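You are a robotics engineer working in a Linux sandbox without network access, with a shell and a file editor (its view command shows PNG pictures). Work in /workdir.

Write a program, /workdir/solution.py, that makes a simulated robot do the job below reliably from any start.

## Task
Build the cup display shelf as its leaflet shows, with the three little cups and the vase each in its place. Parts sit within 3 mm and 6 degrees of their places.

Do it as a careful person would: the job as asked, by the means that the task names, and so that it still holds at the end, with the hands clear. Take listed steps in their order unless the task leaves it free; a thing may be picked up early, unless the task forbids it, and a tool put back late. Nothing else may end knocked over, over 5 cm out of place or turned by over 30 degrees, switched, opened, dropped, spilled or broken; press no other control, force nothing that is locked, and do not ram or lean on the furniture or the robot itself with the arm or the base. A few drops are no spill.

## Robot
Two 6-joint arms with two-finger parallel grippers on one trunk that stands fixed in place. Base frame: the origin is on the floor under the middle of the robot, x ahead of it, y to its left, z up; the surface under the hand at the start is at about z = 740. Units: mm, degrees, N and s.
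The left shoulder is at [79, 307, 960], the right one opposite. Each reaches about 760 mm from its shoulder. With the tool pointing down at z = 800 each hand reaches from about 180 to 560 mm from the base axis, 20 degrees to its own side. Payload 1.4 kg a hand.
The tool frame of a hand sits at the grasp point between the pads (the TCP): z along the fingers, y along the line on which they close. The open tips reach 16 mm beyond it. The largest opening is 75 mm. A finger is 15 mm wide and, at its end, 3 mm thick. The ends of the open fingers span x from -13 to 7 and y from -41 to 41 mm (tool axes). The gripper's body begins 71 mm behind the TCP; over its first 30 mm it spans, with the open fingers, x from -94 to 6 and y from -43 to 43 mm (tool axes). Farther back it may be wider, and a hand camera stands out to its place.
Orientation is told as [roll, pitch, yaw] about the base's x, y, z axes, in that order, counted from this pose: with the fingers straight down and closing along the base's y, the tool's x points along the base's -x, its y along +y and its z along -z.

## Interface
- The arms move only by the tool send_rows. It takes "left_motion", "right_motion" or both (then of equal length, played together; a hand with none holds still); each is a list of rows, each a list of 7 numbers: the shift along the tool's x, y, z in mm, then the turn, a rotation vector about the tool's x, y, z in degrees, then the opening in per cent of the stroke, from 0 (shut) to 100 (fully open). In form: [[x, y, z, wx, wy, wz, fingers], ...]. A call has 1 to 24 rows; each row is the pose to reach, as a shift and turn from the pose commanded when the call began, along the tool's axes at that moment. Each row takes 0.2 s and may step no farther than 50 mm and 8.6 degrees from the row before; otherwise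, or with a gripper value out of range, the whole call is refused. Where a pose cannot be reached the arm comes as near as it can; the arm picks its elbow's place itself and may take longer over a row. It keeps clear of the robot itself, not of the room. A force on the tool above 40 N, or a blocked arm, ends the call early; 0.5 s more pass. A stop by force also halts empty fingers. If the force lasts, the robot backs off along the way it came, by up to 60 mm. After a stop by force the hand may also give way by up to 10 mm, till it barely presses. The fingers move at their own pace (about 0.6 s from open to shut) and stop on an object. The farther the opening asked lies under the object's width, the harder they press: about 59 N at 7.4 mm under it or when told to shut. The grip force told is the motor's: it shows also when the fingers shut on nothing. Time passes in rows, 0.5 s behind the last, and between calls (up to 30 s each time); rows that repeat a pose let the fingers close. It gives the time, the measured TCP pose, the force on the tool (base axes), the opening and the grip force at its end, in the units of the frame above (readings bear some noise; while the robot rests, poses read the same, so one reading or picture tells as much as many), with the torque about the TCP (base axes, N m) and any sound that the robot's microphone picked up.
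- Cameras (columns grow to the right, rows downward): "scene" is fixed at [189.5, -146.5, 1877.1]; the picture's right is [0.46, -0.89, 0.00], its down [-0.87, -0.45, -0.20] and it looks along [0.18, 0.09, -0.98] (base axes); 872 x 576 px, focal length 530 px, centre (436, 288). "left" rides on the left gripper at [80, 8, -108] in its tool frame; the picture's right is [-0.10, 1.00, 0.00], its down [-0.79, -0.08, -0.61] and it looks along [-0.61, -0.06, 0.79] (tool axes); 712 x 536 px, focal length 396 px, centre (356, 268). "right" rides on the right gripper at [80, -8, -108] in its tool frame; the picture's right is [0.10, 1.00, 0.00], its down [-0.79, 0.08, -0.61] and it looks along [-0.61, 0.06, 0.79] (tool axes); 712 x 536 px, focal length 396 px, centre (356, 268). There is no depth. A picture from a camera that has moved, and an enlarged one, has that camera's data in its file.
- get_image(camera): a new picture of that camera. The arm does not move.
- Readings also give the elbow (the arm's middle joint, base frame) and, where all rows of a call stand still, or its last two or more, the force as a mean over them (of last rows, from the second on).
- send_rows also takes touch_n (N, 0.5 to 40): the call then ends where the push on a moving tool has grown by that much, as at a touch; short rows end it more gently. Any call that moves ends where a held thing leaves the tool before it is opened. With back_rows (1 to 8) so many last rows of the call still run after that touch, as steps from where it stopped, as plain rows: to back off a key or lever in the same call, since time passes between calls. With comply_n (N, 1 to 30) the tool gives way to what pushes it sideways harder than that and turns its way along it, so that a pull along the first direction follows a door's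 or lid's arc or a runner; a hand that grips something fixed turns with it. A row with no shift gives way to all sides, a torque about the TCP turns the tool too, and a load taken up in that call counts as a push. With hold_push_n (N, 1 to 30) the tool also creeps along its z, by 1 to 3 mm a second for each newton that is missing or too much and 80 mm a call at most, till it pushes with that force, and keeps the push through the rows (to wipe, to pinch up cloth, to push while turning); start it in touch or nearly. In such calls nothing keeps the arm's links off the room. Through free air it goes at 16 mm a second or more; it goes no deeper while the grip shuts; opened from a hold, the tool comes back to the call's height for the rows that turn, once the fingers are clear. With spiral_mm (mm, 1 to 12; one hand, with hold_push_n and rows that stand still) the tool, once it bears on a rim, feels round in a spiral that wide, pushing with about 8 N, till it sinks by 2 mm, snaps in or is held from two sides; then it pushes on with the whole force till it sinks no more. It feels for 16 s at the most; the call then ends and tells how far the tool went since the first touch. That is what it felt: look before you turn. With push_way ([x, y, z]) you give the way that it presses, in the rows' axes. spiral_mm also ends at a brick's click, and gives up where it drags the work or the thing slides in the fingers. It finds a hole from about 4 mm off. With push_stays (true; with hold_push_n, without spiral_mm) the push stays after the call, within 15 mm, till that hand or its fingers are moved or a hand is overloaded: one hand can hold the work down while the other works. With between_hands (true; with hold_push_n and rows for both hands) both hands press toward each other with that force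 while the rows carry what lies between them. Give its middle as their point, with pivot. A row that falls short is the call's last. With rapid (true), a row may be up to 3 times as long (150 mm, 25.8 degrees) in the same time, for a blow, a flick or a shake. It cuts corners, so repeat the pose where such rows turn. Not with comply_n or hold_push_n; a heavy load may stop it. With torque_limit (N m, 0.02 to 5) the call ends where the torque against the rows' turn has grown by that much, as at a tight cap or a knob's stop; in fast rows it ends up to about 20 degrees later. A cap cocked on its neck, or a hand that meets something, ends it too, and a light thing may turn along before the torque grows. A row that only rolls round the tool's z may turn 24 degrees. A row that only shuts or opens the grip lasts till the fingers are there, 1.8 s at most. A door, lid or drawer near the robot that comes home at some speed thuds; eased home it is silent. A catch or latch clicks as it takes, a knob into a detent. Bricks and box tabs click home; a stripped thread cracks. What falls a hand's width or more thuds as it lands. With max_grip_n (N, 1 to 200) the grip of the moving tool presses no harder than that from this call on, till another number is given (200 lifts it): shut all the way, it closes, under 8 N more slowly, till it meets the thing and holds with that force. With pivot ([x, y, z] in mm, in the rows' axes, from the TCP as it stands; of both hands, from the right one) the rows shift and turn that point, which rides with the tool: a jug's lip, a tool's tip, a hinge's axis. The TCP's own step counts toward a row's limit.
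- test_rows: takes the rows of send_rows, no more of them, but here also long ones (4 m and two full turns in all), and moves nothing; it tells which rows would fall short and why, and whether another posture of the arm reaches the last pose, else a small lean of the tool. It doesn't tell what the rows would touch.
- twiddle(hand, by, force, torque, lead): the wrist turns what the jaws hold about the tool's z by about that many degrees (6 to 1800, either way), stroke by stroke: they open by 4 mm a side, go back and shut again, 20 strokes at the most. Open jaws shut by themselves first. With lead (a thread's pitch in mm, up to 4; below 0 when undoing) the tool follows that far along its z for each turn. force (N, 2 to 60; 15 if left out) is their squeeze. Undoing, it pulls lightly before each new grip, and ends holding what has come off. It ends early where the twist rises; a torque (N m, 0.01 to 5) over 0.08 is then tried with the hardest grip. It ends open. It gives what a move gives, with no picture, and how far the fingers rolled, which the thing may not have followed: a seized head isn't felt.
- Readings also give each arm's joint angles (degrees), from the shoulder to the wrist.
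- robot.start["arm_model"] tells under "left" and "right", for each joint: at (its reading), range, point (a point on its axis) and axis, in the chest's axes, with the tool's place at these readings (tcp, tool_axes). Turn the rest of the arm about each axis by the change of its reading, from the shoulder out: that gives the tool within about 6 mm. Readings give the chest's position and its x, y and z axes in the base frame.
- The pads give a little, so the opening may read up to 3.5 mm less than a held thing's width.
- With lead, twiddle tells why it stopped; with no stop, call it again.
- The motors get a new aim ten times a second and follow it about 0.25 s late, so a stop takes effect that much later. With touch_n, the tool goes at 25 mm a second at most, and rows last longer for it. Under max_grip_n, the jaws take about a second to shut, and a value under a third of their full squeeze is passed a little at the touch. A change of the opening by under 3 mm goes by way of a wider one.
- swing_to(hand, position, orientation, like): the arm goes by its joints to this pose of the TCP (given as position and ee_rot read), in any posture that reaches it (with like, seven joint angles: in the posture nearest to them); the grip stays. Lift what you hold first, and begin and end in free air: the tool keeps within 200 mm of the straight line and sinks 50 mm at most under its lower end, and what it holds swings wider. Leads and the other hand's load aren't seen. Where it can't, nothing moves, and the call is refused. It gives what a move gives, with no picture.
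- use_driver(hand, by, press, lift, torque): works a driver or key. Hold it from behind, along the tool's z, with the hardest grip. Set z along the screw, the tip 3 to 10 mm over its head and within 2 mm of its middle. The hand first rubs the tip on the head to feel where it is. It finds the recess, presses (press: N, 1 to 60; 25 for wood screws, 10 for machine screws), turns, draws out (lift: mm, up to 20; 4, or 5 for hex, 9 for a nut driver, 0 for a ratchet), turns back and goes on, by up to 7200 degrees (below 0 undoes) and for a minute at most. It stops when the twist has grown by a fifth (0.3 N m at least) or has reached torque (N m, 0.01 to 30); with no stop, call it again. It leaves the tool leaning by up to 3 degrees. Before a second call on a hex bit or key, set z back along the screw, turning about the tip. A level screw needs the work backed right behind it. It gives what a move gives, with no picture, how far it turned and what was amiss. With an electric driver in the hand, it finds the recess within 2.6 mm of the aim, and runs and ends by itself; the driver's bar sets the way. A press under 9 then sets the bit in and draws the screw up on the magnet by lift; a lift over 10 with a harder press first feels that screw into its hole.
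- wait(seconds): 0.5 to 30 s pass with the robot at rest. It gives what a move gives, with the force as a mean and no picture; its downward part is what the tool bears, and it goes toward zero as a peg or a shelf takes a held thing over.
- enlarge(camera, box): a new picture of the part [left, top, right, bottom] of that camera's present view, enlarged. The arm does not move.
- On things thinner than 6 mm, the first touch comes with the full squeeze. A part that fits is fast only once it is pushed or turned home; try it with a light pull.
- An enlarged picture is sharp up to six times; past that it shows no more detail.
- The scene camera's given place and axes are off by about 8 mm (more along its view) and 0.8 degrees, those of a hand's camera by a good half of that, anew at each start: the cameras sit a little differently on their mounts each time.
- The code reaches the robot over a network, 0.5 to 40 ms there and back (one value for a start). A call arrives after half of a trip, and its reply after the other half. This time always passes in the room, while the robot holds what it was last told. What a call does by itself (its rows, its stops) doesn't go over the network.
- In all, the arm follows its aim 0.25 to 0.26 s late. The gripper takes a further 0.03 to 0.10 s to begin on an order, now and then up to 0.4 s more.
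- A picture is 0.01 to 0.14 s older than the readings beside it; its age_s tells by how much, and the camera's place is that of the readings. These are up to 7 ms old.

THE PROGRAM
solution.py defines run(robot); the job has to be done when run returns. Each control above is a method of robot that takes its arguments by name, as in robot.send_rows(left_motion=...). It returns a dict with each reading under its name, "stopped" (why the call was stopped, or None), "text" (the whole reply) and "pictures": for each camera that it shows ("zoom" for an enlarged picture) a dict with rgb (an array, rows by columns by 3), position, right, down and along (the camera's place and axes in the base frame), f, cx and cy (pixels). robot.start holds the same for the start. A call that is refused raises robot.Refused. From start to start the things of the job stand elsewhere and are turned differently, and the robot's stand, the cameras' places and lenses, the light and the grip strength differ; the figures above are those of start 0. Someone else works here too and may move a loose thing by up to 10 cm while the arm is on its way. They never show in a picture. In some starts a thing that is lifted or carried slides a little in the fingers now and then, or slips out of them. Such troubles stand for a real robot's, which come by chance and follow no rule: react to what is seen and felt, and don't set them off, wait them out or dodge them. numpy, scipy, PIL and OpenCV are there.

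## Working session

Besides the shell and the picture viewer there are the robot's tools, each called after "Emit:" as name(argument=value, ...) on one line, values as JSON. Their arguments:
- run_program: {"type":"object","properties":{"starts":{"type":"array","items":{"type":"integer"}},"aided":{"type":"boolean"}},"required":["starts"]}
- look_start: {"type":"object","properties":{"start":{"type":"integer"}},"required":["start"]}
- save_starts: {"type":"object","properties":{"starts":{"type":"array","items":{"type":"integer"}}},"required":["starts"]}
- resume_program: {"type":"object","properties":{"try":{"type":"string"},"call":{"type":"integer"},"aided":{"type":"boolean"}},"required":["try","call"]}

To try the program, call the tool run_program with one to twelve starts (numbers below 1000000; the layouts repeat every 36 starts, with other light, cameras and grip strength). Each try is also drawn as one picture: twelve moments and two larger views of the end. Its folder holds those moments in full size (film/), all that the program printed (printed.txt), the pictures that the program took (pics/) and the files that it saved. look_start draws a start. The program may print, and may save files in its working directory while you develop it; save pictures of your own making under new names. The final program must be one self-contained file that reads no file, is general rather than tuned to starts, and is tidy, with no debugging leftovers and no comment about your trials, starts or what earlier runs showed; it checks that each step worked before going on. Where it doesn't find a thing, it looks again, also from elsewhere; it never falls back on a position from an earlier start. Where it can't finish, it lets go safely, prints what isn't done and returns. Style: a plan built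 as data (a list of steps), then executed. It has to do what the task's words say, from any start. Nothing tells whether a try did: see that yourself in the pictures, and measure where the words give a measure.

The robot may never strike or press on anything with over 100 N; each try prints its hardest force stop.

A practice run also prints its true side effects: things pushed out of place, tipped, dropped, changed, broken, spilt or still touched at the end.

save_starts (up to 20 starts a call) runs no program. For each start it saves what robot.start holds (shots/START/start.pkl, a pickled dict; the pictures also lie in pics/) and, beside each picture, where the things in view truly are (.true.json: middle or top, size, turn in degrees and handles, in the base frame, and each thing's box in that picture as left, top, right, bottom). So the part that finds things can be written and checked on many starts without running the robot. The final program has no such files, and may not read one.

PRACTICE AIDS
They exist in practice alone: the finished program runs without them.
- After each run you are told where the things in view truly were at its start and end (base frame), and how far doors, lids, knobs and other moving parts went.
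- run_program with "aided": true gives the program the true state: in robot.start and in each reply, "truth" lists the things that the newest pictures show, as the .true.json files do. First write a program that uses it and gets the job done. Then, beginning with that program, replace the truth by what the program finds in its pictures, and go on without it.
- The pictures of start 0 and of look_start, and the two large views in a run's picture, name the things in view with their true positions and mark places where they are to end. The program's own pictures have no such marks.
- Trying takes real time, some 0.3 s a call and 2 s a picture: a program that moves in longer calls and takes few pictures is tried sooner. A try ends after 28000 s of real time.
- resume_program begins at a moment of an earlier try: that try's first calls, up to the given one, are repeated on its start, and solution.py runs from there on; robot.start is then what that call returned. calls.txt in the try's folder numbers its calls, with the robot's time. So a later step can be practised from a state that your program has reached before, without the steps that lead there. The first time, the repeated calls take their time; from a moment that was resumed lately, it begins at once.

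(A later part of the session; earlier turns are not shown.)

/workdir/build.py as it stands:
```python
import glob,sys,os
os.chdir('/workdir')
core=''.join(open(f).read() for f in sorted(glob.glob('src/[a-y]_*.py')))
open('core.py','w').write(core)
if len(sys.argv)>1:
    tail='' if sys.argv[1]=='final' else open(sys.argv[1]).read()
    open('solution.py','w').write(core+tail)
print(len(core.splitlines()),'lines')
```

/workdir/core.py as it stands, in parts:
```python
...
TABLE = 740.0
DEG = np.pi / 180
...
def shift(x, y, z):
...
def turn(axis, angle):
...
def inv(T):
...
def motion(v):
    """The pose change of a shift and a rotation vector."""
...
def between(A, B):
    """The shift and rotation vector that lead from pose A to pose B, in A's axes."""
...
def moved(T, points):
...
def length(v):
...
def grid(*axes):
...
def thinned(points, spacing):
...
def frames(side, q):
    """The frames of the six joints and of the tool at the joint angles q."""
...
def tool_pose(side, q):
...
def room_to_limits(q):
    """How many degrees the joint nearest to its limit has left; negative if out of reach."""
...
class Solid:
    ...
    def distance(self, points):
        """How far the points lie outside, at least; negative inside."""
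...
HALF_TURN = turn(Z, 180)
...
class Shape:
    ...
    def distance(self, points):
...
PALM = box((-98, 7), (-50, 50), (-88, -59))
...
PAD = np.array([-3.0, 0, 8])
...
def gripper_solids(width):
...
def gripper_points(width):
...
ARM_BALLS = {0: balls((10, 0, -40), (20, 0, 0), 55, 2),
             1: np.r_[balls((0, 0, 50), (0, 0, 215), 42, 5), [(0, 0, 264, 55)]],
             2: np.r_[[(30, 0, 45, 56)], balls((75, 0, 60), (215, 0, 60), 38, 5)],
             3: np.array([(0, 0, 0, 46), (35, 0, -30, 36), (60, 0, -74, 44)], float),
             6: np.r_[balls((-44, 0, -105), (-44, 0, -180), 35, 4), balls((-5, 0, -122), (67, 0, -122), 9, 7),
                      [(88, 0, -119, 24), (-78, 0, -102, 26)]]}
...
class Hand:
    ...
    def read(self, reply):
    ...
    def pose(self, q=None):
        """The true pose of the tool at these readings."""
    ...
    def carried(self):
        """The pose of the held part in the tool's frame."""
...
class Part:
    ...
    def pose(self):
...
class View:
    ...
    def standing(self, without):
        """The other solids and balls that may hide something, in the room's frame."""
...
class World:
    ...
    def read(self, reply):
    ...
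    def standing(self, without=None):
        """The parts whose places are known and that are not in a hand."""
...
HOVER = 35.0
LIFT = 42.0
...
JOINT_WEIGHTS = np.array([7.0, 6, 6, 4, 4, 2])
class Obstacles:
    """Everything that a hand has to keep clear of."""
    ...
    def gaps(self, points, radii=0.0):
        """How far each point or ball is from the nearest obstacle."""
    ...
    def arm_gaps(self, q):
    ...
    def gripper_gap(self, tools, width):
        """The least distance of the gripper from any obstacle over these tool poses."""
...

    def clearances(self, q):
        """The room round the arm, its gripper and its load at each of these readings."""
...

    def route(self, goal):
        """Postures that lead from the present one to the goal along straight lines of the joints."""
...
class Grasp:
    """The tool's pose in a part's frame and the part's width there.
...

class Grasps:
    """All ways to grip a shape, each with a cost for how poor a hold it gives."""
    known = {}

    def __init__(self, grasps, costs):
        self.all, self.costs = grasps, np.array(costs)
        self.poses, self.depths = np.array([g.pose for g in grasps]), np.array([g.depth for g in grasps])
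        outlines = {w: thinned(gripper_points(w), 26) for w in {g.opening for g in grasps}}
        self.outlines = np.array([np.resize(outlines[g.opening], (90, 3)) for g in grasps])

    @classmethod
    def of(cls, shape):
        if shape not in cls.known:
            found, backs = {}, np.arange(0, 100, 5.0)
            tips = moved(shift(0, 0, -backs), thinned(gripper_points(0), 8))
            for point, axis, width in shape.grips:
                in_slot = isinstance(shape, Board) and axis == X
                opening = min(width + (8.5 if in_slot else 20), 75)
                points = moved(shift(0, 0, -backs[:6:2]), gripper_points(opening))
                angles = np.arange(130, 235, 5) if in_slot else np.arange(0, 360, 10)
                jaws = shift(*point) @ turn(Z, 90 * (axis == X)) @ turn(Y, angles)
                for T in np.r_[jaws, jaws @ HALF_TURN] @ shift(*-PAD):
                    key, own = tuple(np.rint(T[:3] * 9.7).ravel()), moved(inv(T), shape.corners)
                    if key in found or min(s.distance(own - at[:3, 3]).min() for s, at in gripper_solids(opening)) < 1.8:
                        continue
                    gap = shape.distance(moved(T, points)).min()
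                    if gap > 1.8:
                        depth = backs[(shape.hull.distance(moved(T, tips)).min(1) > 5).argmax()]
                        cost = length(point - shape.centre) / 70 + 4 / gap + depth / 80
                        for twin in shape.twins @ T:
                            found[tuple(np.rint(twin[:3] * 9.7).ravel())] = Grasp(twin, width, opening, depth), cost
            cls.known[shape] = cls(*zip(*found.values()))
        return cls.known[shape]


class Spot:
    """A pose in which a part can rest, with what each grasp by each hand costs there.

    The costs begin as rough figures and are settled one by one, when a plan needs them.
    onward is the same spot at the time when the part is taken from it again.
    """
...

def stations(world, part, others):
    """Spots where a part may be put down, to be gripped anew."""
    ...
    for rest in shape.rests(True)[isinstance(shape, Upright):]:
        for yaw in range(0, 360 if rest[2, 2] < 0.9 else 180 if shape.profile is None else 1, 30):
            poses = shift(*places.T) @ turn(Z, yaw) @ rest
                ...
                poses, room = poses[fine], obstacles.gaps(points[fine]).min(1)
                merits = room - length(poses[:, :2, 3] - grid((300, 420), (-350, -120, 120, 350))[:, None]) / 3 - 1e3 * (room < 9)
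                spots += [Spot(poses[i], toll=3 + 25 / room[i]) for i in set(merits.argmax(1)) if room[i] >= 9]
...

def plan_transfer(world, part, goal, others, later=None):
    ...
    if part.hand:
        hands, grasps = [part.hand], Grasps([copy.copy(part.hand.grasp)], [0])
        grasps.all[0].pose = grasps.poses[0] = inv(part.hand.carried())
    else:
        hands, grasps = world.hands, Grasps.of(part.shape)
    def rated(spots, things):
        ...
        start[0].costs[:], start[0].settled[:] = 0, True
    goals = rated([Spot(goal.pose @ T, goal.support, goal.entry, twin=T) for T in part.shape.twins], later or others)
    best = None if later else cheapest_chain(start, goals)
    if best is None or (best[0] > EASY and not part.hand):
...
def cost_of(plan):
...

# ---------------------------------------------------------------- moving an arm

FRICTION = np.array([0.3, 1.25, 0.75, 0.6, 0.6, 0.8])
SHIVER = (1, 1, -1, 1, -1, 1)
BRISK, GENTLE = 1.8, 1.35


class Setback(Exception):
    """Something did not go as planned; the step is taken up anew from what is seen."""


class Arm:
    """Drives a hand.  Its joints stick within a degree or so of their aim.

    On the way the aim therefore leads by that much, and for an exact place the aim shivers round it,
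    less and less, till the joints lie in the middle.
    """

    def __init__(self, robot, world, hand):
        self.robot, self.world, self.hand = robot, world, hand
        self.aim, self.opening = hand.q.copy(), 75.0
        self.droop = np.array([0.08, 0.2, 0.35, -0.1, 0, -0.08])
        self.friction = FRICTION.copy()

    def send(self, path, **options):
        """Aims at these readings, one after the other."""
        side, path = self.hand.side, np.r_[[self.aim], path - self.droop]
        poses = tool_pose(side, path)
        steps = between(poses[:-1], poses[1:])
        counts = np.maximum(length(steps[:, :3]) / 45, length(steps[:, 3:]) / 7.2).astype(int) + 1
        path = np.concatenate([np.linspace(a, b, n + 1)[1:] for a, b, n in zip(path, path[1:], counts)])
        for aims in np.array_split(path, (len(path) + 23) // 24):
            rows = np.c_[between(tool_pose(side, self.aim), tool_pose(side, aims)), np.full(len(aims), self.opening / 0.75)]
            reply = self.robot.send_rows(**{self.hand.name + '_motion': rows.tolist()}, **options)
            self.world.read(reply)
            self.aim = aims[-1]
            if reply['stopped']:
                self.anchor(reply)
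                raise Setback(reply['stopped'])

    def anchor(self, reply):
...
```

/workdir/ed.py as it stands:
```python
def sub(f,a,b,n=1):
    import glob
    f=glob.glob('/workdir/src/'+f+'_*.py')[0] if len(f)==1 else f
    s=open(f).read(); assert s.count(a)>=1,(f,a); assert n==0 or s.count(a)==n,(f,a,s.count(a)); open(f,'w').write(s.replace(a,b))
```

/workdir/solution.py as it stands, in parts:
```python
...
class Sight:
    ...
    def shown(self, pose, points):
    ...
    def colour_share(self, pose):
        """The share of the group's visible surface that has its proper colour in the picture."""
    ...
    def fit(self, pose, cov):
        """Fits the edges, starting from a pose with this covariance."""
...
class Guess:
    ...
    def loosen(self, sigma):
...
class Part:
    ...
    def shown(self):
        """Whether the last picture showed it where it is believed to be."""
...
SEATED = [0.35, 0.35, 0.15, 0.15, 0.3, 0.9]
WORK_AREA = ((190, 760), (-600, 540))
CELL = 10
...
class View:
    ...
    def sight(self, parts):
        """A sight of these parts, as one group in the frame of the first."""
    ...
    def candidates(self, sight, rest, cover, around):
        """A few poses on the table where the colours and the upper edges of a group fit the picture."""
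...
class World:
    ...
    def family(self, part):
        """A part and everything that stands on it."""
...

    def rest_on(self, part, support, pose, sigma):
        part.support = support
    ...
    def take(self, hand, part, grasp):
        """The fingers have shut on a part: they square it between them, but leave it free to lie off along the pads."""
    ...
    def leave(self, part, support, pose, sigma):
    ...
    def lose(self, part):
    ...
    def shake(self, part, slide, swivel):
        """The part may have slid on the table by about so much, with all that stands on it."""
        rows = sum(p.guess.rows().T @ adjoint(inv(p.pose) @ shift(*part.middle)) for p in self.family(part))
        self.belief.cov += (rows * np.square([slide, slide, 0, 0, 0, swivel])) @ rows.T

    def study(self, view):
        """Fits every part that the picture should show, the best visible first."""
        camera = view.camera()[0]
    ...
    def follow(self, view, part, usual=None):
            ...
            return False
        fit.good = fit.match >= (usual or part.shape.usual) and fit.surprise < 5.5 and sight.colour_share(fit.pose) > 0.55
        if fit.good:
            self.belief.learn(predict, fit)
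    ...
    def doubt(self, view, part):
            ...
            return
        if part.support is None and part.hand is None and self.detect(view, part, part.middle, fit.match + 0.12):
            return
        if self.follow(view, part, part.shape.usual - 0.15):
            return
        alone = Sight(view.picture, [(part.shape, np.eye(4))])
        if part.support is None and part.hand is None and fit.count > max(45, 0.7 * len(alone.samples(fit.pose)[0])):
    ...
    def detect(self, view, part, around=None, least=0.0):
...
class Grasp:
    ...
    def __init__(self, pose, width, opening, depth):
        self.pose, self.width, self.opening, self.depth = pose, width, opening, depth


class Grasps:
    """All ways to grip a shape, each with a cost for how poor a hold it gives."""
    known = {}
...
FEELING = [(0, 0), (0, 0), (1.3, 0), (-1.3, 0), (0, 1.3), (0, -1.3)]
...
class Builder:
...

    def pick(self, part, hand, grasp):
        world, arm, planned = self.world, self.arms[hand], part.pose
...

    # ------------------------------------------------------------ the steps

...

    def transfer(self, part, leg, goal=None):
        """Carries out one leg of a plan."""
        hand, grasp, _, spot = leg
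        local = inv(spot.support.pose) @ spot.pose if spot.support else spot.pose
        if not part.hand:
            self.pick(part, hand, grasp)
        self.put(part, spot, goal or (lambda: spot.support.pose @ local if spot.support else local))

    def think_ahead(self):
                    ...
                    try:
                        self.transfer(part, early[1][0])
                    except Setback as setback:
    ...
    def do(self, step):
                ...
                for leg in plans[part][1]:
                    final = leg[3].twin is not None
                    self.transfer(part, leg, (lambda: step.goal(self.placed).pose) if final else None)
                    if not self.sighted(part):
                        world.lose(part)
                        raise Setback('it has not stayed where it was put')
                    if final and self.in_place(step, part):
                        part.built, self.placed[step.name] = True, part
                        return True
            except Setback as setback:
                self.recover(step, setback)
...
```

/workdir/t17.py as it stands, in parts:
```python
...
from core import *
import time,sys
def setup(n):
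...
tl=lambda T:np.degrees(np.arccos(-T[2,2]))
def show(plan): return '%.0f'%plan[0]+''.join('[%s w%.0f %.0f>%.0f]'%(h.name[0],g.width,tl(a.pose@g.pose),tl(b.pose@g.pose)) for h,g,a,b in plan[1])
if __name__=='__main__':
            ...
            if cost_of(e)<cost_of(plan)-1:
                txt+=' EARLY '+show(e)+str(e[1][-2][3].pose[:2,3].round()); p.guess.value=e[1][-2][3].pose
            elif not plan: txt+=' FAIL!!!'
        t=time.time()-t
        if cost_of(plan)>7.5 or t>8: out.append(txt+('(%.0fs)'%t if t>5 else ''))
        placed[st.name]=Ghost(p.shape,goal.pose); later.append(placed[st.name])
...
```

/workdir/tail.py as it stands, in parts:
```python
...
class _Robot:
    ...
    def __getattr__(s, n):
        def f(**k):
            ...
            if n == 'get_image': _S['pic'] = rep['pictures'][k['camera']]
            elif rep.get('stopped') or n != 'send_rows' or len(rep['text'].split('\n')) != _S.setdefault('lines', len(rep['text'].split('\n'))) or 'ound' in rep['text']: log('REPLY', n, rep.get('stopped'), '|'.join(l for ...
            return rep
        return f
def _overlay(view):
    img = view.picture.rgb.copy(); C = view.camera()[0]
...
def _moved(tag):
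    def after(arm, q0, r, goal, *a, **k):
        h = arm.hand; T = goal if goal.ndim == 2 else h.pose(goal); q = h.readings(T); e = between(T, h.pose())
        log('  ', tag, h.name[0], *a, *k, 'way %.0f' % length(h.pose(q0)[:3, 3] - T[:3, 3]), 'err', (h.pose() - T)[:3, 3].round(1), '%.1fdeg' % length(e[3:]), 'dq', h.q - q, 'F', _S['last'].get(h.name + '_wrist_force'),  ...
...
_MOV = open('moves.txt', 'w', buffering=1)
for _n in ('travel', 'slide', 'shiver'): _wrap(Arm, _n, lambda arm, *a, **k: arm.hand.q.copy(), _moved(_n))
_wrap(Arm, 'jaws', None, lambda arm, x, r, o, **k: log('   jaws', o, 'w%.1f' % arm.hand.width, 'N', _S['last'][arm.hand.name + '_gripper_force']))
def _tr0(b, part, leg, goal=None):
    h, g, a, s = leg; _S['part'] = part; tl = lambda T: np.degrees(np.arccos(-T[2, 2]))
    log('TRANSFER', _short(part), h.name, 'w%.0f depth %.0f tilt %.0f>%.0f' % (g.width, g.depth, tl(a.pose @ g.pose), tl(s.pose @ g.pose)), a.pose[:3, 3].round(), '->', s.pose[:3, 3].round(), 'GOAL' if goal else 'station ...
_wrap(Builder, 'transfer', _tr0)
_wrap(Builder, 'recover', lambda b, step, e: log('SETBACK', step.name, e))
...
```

```bash
cd /workdir && cp -r src src_bak1 && python - <<'EOF'
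from ed import sub
import glob
g=glob.glob('src/g_*.py')[0]
open(g,'w').write('''

# ---------------------------------------------------------------- moving an arm

FRICTION = np.array([0.37, 0.3, 0.8, 0.72, 0.65, 0.59])
FRICTION_BY_REACH = np.array([0, 0.0028, 0, 0, 0, 0])
LEAST_MOVE = np.array([0.07, 0.04, 0.04, 0.04, 0.13, 0.2])
JOINT_GROUPS = grid(*[(0, 1)] * 4)[:, [0, 1, 1, 1, 2, 3]] > 0
GROUP_SCATTER = JOINT_GROUPS @ np.square([0.45, 0.4, 0.4, 0.4, 0.3, 0.2])


class Setback(Exception):
    """Something did not go as planned; the step is taken up anew from what is seen."""


class Arm:
    """Drives a hand.  Its joints stick within a degree or so of their aim, so the aim leads by that much."""

    def __init__(self, robot, world, hand):
        self.robot, self.world, self.hand = robot, world, hand
        self.aim, self.opening = hand.q.copy(), 75.0
        self.droop, self.friction = np.array([0, 0.15, 0.25, -0.08, 0, 0]), FRICTION.copy()

    def send(self, path, **options):
        """Aims at these readings, one after the other."""
        side, path = self.hand.side, np.r_[[self.aim], path - self.droop]
        poses = tool_pose(side, path)
        steps = between(poses[:-1], poses[1:])
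        counts = np.maximum(length(steps[:, :3]) / 45, length(steps[:, 3:]) / 7.2).astype(int) + 1
        path = np.concatenate([np.linspace(a, b, n + 1)[1:] for a, b, n in zip(path, path[1:], counts)])
        for aims in np.array_split(path, (len(path) + 23) // 24):
            rows = between(tool_pose(side, self.aim), tool_pose(side, aims))
            rows = np.c_[rows, np.full(len(rows), self.opening / 0.75)]
            reply = self.robot.send_rows(**{self.hand.name + '_motion': rows.tolist()}, **options)
            self.world.read(reply)
            self.aim = aims[-1]
            if reply['stopped']:
                self.anchor(reply)
                raise Setback(reply['stopped'])

    def anchor(self, reply):
        """After a stop the aim is not known, so it is set to where the arm is."""
        name = self.hand.name
        self.aim = self.hand.q.copy()
        with contextlib.suppress(self.robot.Refused):
            self.world.read(self.robot.swing_to(hand=name, position=reply[name + '_position'],
                                                orientation=reply[name + '_ee_rot'], like=reply[name + '_joint angles']))

    def led(self, path):
        """The aims that make the joints follow a path of readings."""
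        hand = self.hand
        moving = np.ptp(path, axis=0) > LEAST_MOVE
        reach = length(frames(hand.side, path[1:])[4][:, :2, 3] - hand.shoulder[:2, 3])
        lead = np.sign(np.diff(path, axis=0)) * (self.friction + FRICTION_BY_REACH * reach[:, None])
        return np.where(moving, path[1:] + lead, path[0])

    def follow(self, paths, free=True):
        """Goes along paths of readings; in free air it also learns how far the joints lag and droop."""
        aims, last = np.concatenate([self.led(path)[[*range(len(path) - 1), -1]] for path in paths]), paths[-1]
        self.send(np.r_[aims, aims[-1:], last[-1:]])
        if free:
            way = np.sign(last[-1] - last[-2]) * (np.ptp(last, axis=0) > LEAST_MOVE)
            short = 0.1 * (last[-1] - self.hand.q).clip(-0.5, 0.5) * np.abs(way)
            self.friction, self.droop = self.friction + short * way, self.droop - short

    def travel(self, goal):
        """Goes to these readings along a path that keeps clear of everything."""
        vias = Obstacles(self.world, self.hand, self.world.standing()).route(goal)
        if vias is None:
            raise Setback('no free path')
        legs = []
        for a, b in zip([self.hand.q] + vias, vias):
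            share = np.linspace(0, 1, int(length((b - a) * JOINT_WEIGHTS) / 28) + 4)[:, None]
            legs.append(a + (b - a) * (share - 0.12 * np.sin(2 * np.pi * share)))
        self.follow(legs)

    def readings(self, tools):
        q = self.hand.readings(tools)
        if room_to_limits(np.atleast_2d(q)).min() < 0.5:
            raise Setback('out of reach')
        return q

    def slide(self, tool, free=True):
        """Goes straight to a pose of the tool."""
        start = self.hand.pose()
        way = between(start, tool)
        shares = np.linspace(0, 1, int(max(length(way[:3]) / 5, length(way[3:]) / 2)) + 3)
        shares = shares - 0.1 * np.sin(2 * np.pi * shares)
        self.follow([self.readings(np.array([start @ motion(way * share) for share in shares]))], free)

    def ease(self, tool, within, points, free=True):
        """Brings points that ride with the tool close to where they are at this pose.

        Each move of a joint scatters a little, so only the joints that are worth it are moved again.
        """
        hand, goal = self.hand, self.readings(tool)
        if length((hand.pose() - tool)[:3, 3]) > 5:
            self.slide(tool, free)
        for _ in range(4):
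            options = np.where(JOINT_GROUPS, goal, hand.q)
            misses = length((moved(hand.pose(options), points) - moved(tool, points)) * (1, 1, 0.45)).max(1)
            best = (misses ** 2 + GROUP_SCATTER).argmin()
            if misses[0] < within or best == 0:
                return
            self.follow([np.linspace(hand.q, options[best], 3)], free)

    def jaws(self, opening, **options):
        self.opening = opening
        self.send(np.array([self.aim + self.droop] * 2), **options)
''')
# planner: grasps as (kinds, twins)
f=glob.glob('src/f_*.py')[0]; s=open(f).read()
a=s.index('class Grasps:'); b=s.index('def stations(')
s=s[:a]+'''class Grasps:
    """Ways to grip a shape, each with a cost for how poor a hold it gives, and each at all the shape's twins."""
    known = {}

    def __init__(self, shape, grasps, costs):
        self.all, self.costs = grasps, np.array(costs)
        self.poses = shape.twins @ np.array([g.pose for g in grasps])[:, None]
        self.depths = np.array([g.depth for g in grasps])
        outlines = {w: thinned(gripper_points(w), 26) for w in {g.opening for g in grasps}}
        self.outlines = np.array([np.resize(outlines[g.opening], (90, 3)) for g in grasps])

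    def one(self, kind, twin):
        grasp = self.all[kind]
        return Grasp(self.poses[kind, twin], grasp.width, grasp.opening, grasp.depth)

    @classmethod
    def of(cls, shape):
        if shape not in cls.known:
            found, taken, backs = [], set(), np.arange(0, 100, 5.0)
            tips = moved(shift(0, 0, -backs), thinned(gripper_points(0), 8))
            for point, axis, width in shape.grips:
                in_slot = isinstance(shape, Board) and axis == X
                opening = min(width + (8.5 if in_slot else 20), 75)
                points = moved(shift(0, 0, -backs[:6:2]), gripper_points(opening))
                angles = np.arange(130, 235, 5) if in_slot else np.arange(0, 360, 10)
                jaws = shift(*point) @ turn(Z, 90 * (axis == X)) @ turn(Y, angles)
                for T in np.r_[jaws, jaws @ HALF_TURN] @ shift(*-PAD):
                    keys = {tuple(np.rint(twin[:3] * 9.7).ravel()) for twin in shape.twins @ T}
                    own = moved(inv(T), shape.corners)
                    if keys & taken or min(s.distance(own - at[:3, 3]).min() for s, at in gripper_solids(opening)) < 1.8:
                        continue
                    taken |= keys
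                    gap = shape.distance(moved(T, points)).min()
                    if gap > 1.8:
                        depth = backs[(shape.hull.distance(moved(T, tips)).min(1) > 5).argmax()]
                        cost = length(point - shape.centre) / 70 + 4 / gap + depth / 80
                        found.append((Grasp(T, width, opening, depth), cost))
            cls.known[shape] = cls(shape, *zip(*found))
        return cls.known[shape]


class Spot:
    """A pose in which a part can rest, with the cost of each hand, kind of grasp and twin there.

    The costs begin as rough figures and are settled one by one, when a plan needs them.
    onward is the same spot at the time when the part is taken from it again.
    """

    def __init__(self, pose, support=None, entry=0.0, toll=0.0):
        self.pose, self.support, self.entry, self.toll = pose, support, entry, toll
        self.costs = self.posture = self.settled = self.obstacles = self.grasps = None
        self.onward = self

    @staticmethod
    def stages(tools, depths):
        """The tool at the grasp, lifted from it and drawn back from it."""
        return np.stack([tools, shift(0, 0, LIFT) @ tools, tools @ shift(0, 0, -depths - HOVER)], -3)

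    def rate(self, obstacles, grasps):
        self.obstacles, self.grasps, tools = obstacles, grasps, self.pose @ grasps.poses
        self.posture = np.full((len(obstacles),) + tools.shape[:2], np.inf)
        self.costs, self.settled = self.posture.copy(), np.zeros(self.posture.shape, bool)
        likely = np.argwhere((moved(tools, PALM.corners)[..., 2].min(-1) > TABLE + 6) & (tools[..., 2, 2] < 0.1))
        for i, near in enumerate(obstacles):
            q = near.hand.readings(self.stages(tools[tuple(likely.T)], grasps.depths[likely[:, 0]]))
            room = room_to_limits(q).min(1)
            (kinds, twins), q, room = likely[room > 3].T, q[room > 3], room[room > 3]
            if len(kinds):
                tool = tools[kinds, twins]
                tilt, stretch = np.arccos(-tool[:, 2, 2].clip(-1, 1)) / DEG, (-15 - q[:, 0, 2]).clip(0)
                posture = (tilt / 45) ** 2 + (stretch / 26) ** 2 + 3 * np.exp(-room / 6) + grasps.costs[kinds] / 2
                gap = near.gaps(moved(tool, grasps.outlines[kinds])).min(1)
                camera = near.gaps(moved(tool, ARM_BALLS[6][-2:, :3]), ARM_BALLS[6][-2:, 3]).min(1)
                rough = 1 + 5 / gap.clip(0.1) + 15 / camera.clip(0.1)
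                self.posture[i, kinds, twins] = posture
                self.costs[i, kinds, twins] = np.where((gap > 2) & (camera > 7), posture + rough, np.inf)
        return self

    def best(self, hand, kind):
        return hand, kind, self.costs[hand, kind].argmin()

    def settle(self, way):
        obstacles, grasp = self.obstacles[way[0]], self.grasps.one(*way[1:])
        tool = self.pose @ grasp.pose
        self.costs[way], self.settled[way] = np.inf, True
        gap = obstacles.way_in(tool, grasp)
        if gap > 2:
            lifted = obstacles.gripper_gap(shift(0, 0, np.array([14, 28, LIFT])) @ tool, grasp.width)
            arm = obstacles.arm_gaps(obstacles.hand.readings(self.stages(tool, grasp.depth))).min()
            if lifted > 3 and arm > 7:
                self.costs[way] = self.posture[way] + 5 / gap + 8 / lifted + 15 / arm


class Leg:
    """One carry: a hand takes the part with a grasp, and sets it down at a spot as one of its twins."""

    def __init__(self, hand, kind, start, spot):
        grasps = start.grasps
        self.hand, self.spot = start.obstacles[hand].hand, spot
        self.grasp = grasps.one(*start.best(hand, kind)[1:])
        self.twin = grasps.poses[spot.best(hand, kind)[1:]] @ inv(self.grasp.pose)


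def cheapest_chain(*layers):
    """The cheapest way through one spot of each layer: its cost and its legs."""
    while True:
        spent, leaving, arriving = np.zeros((1, 1, 1)), [], []
        for here, there in zip(layers, layers[1:]):
            leaving.append(np.array([spot.onward.costs for spot in here]).min(-1) + spent)
            arriving.append(np.array([spot.costs + spot.toll for spot in there]).min(-1) + leaving[-1].min(0))
            spent = arriving[-1].min((1, 2), keepdims=True)
        if not np.isfinite(spent.min()):
            return None
        chain, to = [], spent.argmin()
        for k in reversed(range(len(leaving))):
            hand, kind = np.unravel_index(arriving[k][to].argmin(), arriving[k][to].shape)
            start = leaving[k][:, hand, kind].argmin()
            chain.insert(0, (hand, kind, layers[k][start].onward, layers[k + 1][to]))
            to = start
        ways = [(spot, spot.best(hand, kind)) for hand, kind, *spots in chain for spot in spots]
        if all(spot.settled[way] for spot, way in ways):
            return spent.min(), [Leg(*link) for link in chain]
        for spot, way in ways:
            if not spot.settled[way]:
                spot.settle(way)


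'''+s[b:]
open(f,'w').write(s)
sub('f','''    def clearances(self, q):''','''    def way_in(self, tool, grasp):
        """The least room for the open gripper on its way to a grasp."""
        backs = np.linspace(0, 1, 5) ** 1.3 * (grasp.depth + HOVER)
        return self.gripper_gap(tool @ shift(0, 0, -backs), grasp.opening)

    def clearances(self, q):''')
sub('f','''        hands, grasps = [part.hand], Grasps([copy.copy(part.hand.grasp)], [0])
        grasps.all[0].pose = grasps.poses[0] = inv(part.hand.carried())
''','''        held = copy.copy(part.hand.grasp)
        held.pose = inv(part.hand.carried())
        hands, grasps = [part.hand], Grasps(part.shape, [held], [0])
''')
sub('f','''    goals = rated([Spot(goal.pose @ T, goal.support, goal.entry, twin=T) for T in part.shape.twins], later or others)
''','''    goals = rated([goal], later or others)
''')
sub('f','''        for yaw in range(0, 360 if rest[2, 2] < 0.9 else 180 if shape.profile is None else 1, 30):''','''        round_ = shape.profile is not None and abs(rest[2, 2]) > 0.9
        wishes = grid((270, 350, 430), range(-420, 421, 70)) if round_ else grid((290, 420), range(-360, 361, 144))
        for yaw in range(0, 1 if round_ else 360 if rest[2, 2] < 0.9 else 180, 30):''')
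sub('f','''grid((300, 420), (-350, -120, 120, 350))[:, None]) / 3''','''wishes[:, None]) / 3''')
EOF
python - <<'EOF'
import re
s=open('/workdir/t17.py').read()
s=s.replace("""def show(plan): return '%.0f'%plan[0]+''.join('[%s w%.0f %.0f>%.0f]'%(h.name[0],g.width,tl(a.pose@g.pose),tl(b.pose@g.pose)) for h,g,a,b in plan[1])""",
"""def show(plan): return '%.0f'%plan[0]+''.join('[%s w%.0f t%.0f q%.0f]'%(l.hand.name[0],l.grasp.width,tl(T),l.hand.readings(T)[2]) for l in plan[1] for T in [l.spot.pose@l.twin@l.grasp.pose])""")
s=s.replace("e[1][-2][3].pose","e[1][-2].spot.pose").replace("cost_of(plan)>7.5 or t>8","cost_of(plan)>float(os.environ.get('C',10)) or t>8").replace("import time,sys","import time,sys,os")
open('/workdir/t17.py','w').write(s)
EOF
python build.py; export OMP_NUM_THREADS=1; C=0 python t17.py 3 & C=0 python t17.py 4; wait
```

```text
1948 lines
3 10s lowleft 3[l w12 t0 q6] | lowmidd 4[l w56 t0 q-27] | tallrig 4[l w56 t30 q-19] | greencu 4[r w45 t20 q-9] | vase 2[r w22 t0 q-7] | four-sl 8[l w34 t20 q25] | bluecup 3[l w45 t10 q-1] | talllef 3[l w12 t20 q7] | secondm 5[l w56 t20 q-2] | three-s 7[l w56 t30 q4] | top 4[l w12 t30 q-20] | topboar 5[r w56 t30 q-18] | whitecu 4[r w45 t30 q-11] | leftcre 4[l w12 t20 q0] | rightcr 7[r w12 t50 q26]
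4 14s lowleft 3[l w12 t10 q-26] | lowmidd 4[l w12 t30 q-25] | tallrig 6[l w12 t50 q-36] | greencu 4[r w45 t20 q-19] | vase 4[r w22 t20 q-6] | four-sl 7[l w34 t25 q-3] | bluecup 5[r w45 t40 q8] | talllef 4[l w56 t20 q-18] | secondm 5[l w12 t30 q-26] | three-s 5[r w56 t20 q-17] | top 5[l w12 t50 q-24] | topboar 7[r w56 t20 q-15] | whitecu 4[r w45 t30 q-26] | leftcre 4[l w12 t30 q-21](5s) | rightcr 5[r w12 t20 q-25]
```

```bash
cd /workdir && python - <<'EOF'
from ed import sub
import glob
f=glob.glob('src/h_*.py')[0]; s=open(f).read()
a=s.index('    def pick(self, part, hand, grasp):'); b=s.index('    # ------------------------------------------------------------ the steps')
s=s[:a]+'''    def approach(self, part, leg):
        """Brings the open fingers up to a part, and sees that it still lies there with room round it."""
        world, hand, grasp, planned = self.world, leg.hand, leg.grasp, part.pose
        arm = self.arms[hand]
        self.go(hand, arm.readings(planned @ grasp.back(grasp.depth + HOVER)), grasp.opening)
        for near in (False, True):
            if near:
                arm.slide(part.pose @ grasp.back(grasp.depth))
            self.look(hand)
            change = between(planned, part.pose)
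            same = part.shown() and length(change[:3]) < 12 and length(change[3:]) < 8
            if not same or Obstacles(world, hand, world.standing(part)).way_in(part.pose @ grasp.pose, grasp) < 1:
                if near:
                    arm.slide(hand.pose() @ shift(0, 0, -HOVER))
                if not self.sighted(part):
                    world.lose(part)
                raise Setback('there is no room round it' if same else 'it does not lie as it did')

    def pick(self, part, leg):
        world, hand, grasp = self.world, leg.hand, leg.grasp
        arm, tool, pads = self.arms[hand], part.pose @ grasp.pose, PAD + grid([0], (-20, 20), [0])
        arm.ease(part.pose @ grasp.back(grasp.depth), 1.0, pads)
        arm.slide(tool, free=False)
        if length(between(tool, hand.pose())[:3]) < 8:
            arm.ease(tool, 1.3, pads, free=False)
        trouble = 'the fingers do not get round it'
        if length(between(tool, hand.pose())[:3]) < 4.5:
            arm.jaws(0, max_grip_n=part.shape.squeeze)
            trouble = None if -4.5 < hand.width - grasp.width < 2.5 else f'the fingers shut at {hand.width:.0f} mm'
        if trouble:
            self.back_off(hand, grasp)
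            world.shake(world.base_of(part), 3, 2)
            raise Setback(trouble)
        world.take(hand, part, grasp)
        self.lift(hand, LIFT)
        self.inspect(hand)

    def lift(self, hand, height):
        """Raises a hand, at first by little, so that tenons come straight out of their slots."""
        start = hand.pose()
        if hand.part.shape.tenon or isinstance(hand.part.shape, Board):
            self.arms[hand].slide(shift(0, 0, 13) @ start, free=False)
        self.arms[hand].slide(shift(0, 0, height) @ start, free=False)

    def back_off(self, hand, grasp):
        """Opens the fingers and draws them off a part."""
        arm = self.arms[hand]
        arm.jaws(grasp.opening, max_grip_n=200)
        arm.slide(hand.pose() @ shift(0, 0, -grasp.depth - HOVER), free=False)

    def inspect(self, hand):
        """Sees how the part lies in the fingers, in which it may have slid."""
        part = hand.part
        if hand.width < 0.5 * hand.grasp.width:
            self.world.lose(part)
            raise Setback('it has slipped out')
        hand.grip.loosen([0.25, 0.05, 0.25, 0.1, 0.5, 0.1])
        self.look(hand)

    def put(self, part, leg, goal):
        """Sets the held part down at a spot; goal() tells that spot's pose as it is known at the time."""
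        world, hand, spot, feet = self.world, part.hand, leg.spot, part.shape.feet
        arm = self.arms[hand]

        def tool(up, aside=(0, 0)):
            return shift(0, 0, up) @ goal() @ shift(*aside, 0) @ leg.twin @ inv(hand.carried())

        def miss():
            """How far the part's feet lie off to the side at most, and how high they are on average."""
            off = moved(part.pose @ inv(leg.twin), feet) - moved(goal(), feet)
            return length(off[:, :2]).max(), off[:, 2].mean()

        def line_up(up):
            for _ in range(5):
                arm.ease(tool(up), 0.6, moved(hand.carried() @ inv(leg.twin), feet))
                self.inspect(hand)
                if miss()[0] < (0.95 if spot.support else 4) and abs(miss()[1] - up) < 3:
                    break

        def press(up, aside=(0, 0)):
            arm.slide(tool(up, aside), free=False)
            if spot.support:
                world.shake(spot.support, 0.3, 0.15)
            return miss()[1]

        self.go(hand, arm.readings(tool(LIFT)))
        self.inspect(hand)
        for aside in FEELING:
            line_up(spot.entry + 4.5)
            if not spot.entry or any(press(spot.entry - deep, aside) < spot.entry - 3 for deep in (6, 7.5)):
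                break
        else:
            self.lift(hand, LIFT - spot.entry)
            raise Setback('it does not go in')
        for deep in (2.5, 5, 8):
            press(-deep)
            self.inspect(hand)
            if miss()[1] < 1.0:
                break
        if miss()[1] > 3:
            self.lift(hand, LIFT - miss()[1])
            raise Setback('it does not go home')
        if spot.entry:
            world.leave(part, spot.support, goal(), SEATED)
        else:
            turned = part.shape.profile is not None and abs(goal()[2, 2]) > 0.9
            level = shift(*(part.pose @ inv(leg.twin) - goal())[:2, 3], 0) @ goal()
            world.leave(part, spot.support, level, [1, 1, 0.1, 0.1, 0.1, 0] if turned else [1, 1, 0.5, 0.7, 0.7, 1.5])
        self.back_off(hand, hand.grasp)
        self.look(hand)

'''+s[b:]
open(f,'w').write(s)
sub('h','''    def transfer(self, part, leg, goal=None):
        """Carries out one leg of a plan."""
        hand, grasp, _, spot = leg
        local = inv(spot.support.pose) @ spot.pose if spot.support else spot.pose
        if not part.hand:
            self.pick(part, hand, grasp)
        self.put(part, spot, goal or (lambda: spot.support.pose @ local if spot.support else local))
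''','''    def transfer(self, step, part, leg, final=False):
        """Carries out one leg of a plan."""
        support = leg.spot.support
        local = inv(support.pose) @ leg.spot.pose if support else leg.spot.pose

        def goal():
            return step.goal(self.placed).pose if final else support.pose @ local if support else local

        if not part.hand:
            self.approach(part, leg)
            if part not in self.candidates(step):
                raise Setback('from near by it has another colour')
            self.pick(part, leg)
        self.put(part, leg, goal)
        if not self.sighted(part):
            self.world.lose(part)
            raise Setback('it has not stayed where it was put')
''')
sub('h',"self.transfer(part, early[1][0])","self.transfer(step, part, early[1][0])")
sub('h','''                    final = leg[3].twin is not None
                    self.transfer(part, leg, (lambda: step.goal(self.placed).pose) if final else None)
                    if not self.sighted(part):
                        world.lose(part)
                        raise Setback('it has not stayed where it was put')
                    if final and self.in_place(step, part):
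                        part.built, self.placed[step.name] = True, part
                        return True
''','''                    self.transfer(step, part, leg, leg.spot is goal)
                if self.in_place(step, part):
                    part.built, self.placed[step.name] = True, part
                    return True
''')
sub('f','''        self.pose, self.width, self.opening, self.depth = pose, width, opening, depth
''','''        self.pose, self.width, self.opening, self.depth = pose, width, opening, depth

    def back(self, way):
        return self.pose @ shift(0, 0, -way)
''')
sub('e','''    def rest_on(self''','''    def base_of(self, part):
        return self.base_of(part.support) if part.support else part

    def rest_on(self''')
sub('e','''        self.belief.cov += (rows * np.square([slide, slide, 0, 0, 0, swivel])) @ rows.T
''','''        self.belief.cov += (rows * np.square([slide, slide, 0, 0, 0, swivel])) @ rows.T
        for rider in self.family(part)[1:]:
            rider.guess.loosen(RATTLE)
''')
sub('e','''WORK_AREA =''','''RATTLE = [0.08, 0.08, 0.02, 0.03, 0.08, 0.1]
NUDGED = np.array([2, 2, 1.2, 1, 2.5, 2])
SLID = np.array([2.5, 0.3, 2.5, 0.6, 5, 0.6])
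WORK_AREA =''')
sub('e','''        fit.good = fit.match >= (usual or part.shape.usual) and fit.surprise < 5.5 and sight.colour_share(fit.pose) > 0.55
''','''        fit.good = (fit.match >= (usual or part.shape.usual) and fit.surprise < 5.5
                    and (fit.match > 0.88 or sight.colour_share(fit.pose) > 0.55))
''')
sub('e','''        if part.support is None and part.hand is None and self.detect(view, part, part.middle, fit.match + 0.12):
            return
        if self.follow(view, part, part.shape.usual - 0.15):
            return
''','''        better = max(fit.match + 0.12, part.shape.usual - 0.05)
        if part.hand or part.support:
            guess, sigma = (part.hand.grip, SLID) if part.hand else (part.guess, NUDGED)
            for scale in (1, 3) if fit.count > 40 else ():
                before = self.belief.cov.copy()
                guess.loosen(scale * sigma)
                if self.follow(view, part, better):
                    return
                self.belief.cov = before
        elif self.detect(view, part, part.middle, better):
            return
        if self.follow(view, part, part.shape.usual - 0.15):
            return
''')
t=open('tail.py').read()
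a=t.index("for _n in ('travel'"); b=t.index("_wrap(Arm, 'jaws'")
t=t[:a]+"for _n in ('travel', 'slide', 'ease'): _wrap(Arm, _n, lambda arm, *a, **k: (arm.hand.q.copy(), _S['calls']), _moved(_n))\n"+t[b:]
t=t.replace("""        h = arm.hand; T = goal if""","""        q0, c0 = q0; a = ['x%d' % (_S['calls'] - c0)]
        h = arm.hand; T = goal if""")
a=t.index("def _tr0("); b=t.index("_wrap(Builder, 'transfer'")
t=t[:a]+'''def _tr0(b, step, part, leg, final=False):
    h, g, s = leg.hand, leg.grasp, leg.spot; _S['part'] = part; tl = lambda T: np.degrees(np.arccos(-T[2, 2])); A, B = part.pose @ g.pose, s.pose @ leg.twin @ g.pose
    log('TRANSFER', _short(part), h.name, 'w%.0f depth %.0f tilt %.0f>%.0f' % (g.width, g.depth, tl(A), tl(B)), part.pose[:3, 3].round(), '->', s.pose[:3, 3].round(), 'GOAL' if final else 'station', 'q', h.readings(A).round(), h.readings(B).round())
'''+t[b:]
t=t.replace("""elif rep.get('stopped') or n != 'send_rows' or len(rep['text'].split('\\n')) != _S.setdefault('lines', len(rep['text'].split('\\n'))) or 'ound' in rep['text']: log('REPLY', n, rep.get('stopped'), '|'.join(l for l in rep['text'].split('\\n') if not l.startswith(('left_', 'right_', 'chest'))))""",
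"""else:
                more = [l for l in rep['text'].split('\\n') if not l.startswith(('left_', 'right_', 'chest', 'time')) and 'joints allow a turn' not in l and l.strip()]
                if rep.get('stopped') or n != 'send_rows' or any(l not in _S.setdefault('seen', set()) or 'ound' in l for l in more): log('REPLY', n, rep.get('stopped'), '|'.join(more)[:400]); _S.setdefault('seen', set()).update(more)""")
open('tail.py','w').write(t)
EOF
grep REPLY runs/009*/log.txt | head -2 | cut -c1-600; python build.py tail.py; echo '{}' > dev.json; python -m pyflakes solution.py 2>/dev/null | head; ls runs/008_start*/looks | head -20
```

```text
[ 130 c34 t111] REPLY send_rows None time: 110.6|left joints allow a turn about the tool's z of: [130.0, -110.0]
[ 210 c49 t154] REPLY send_rows None time: 154.1|left joints allow a turn about the tool's z of: [150.0, -90.0]
1977 lines
runs/008_start0/looks:
001.cam
001.jpg
001.pkl
001.png
002.cam
002.jpg
002.pkl
002.png
003.cam
003.jpg
003.pkl
003.png
004.cam
004.jpg
004.pkl
004.png
005.cam
005.jpg
005.pkl
```

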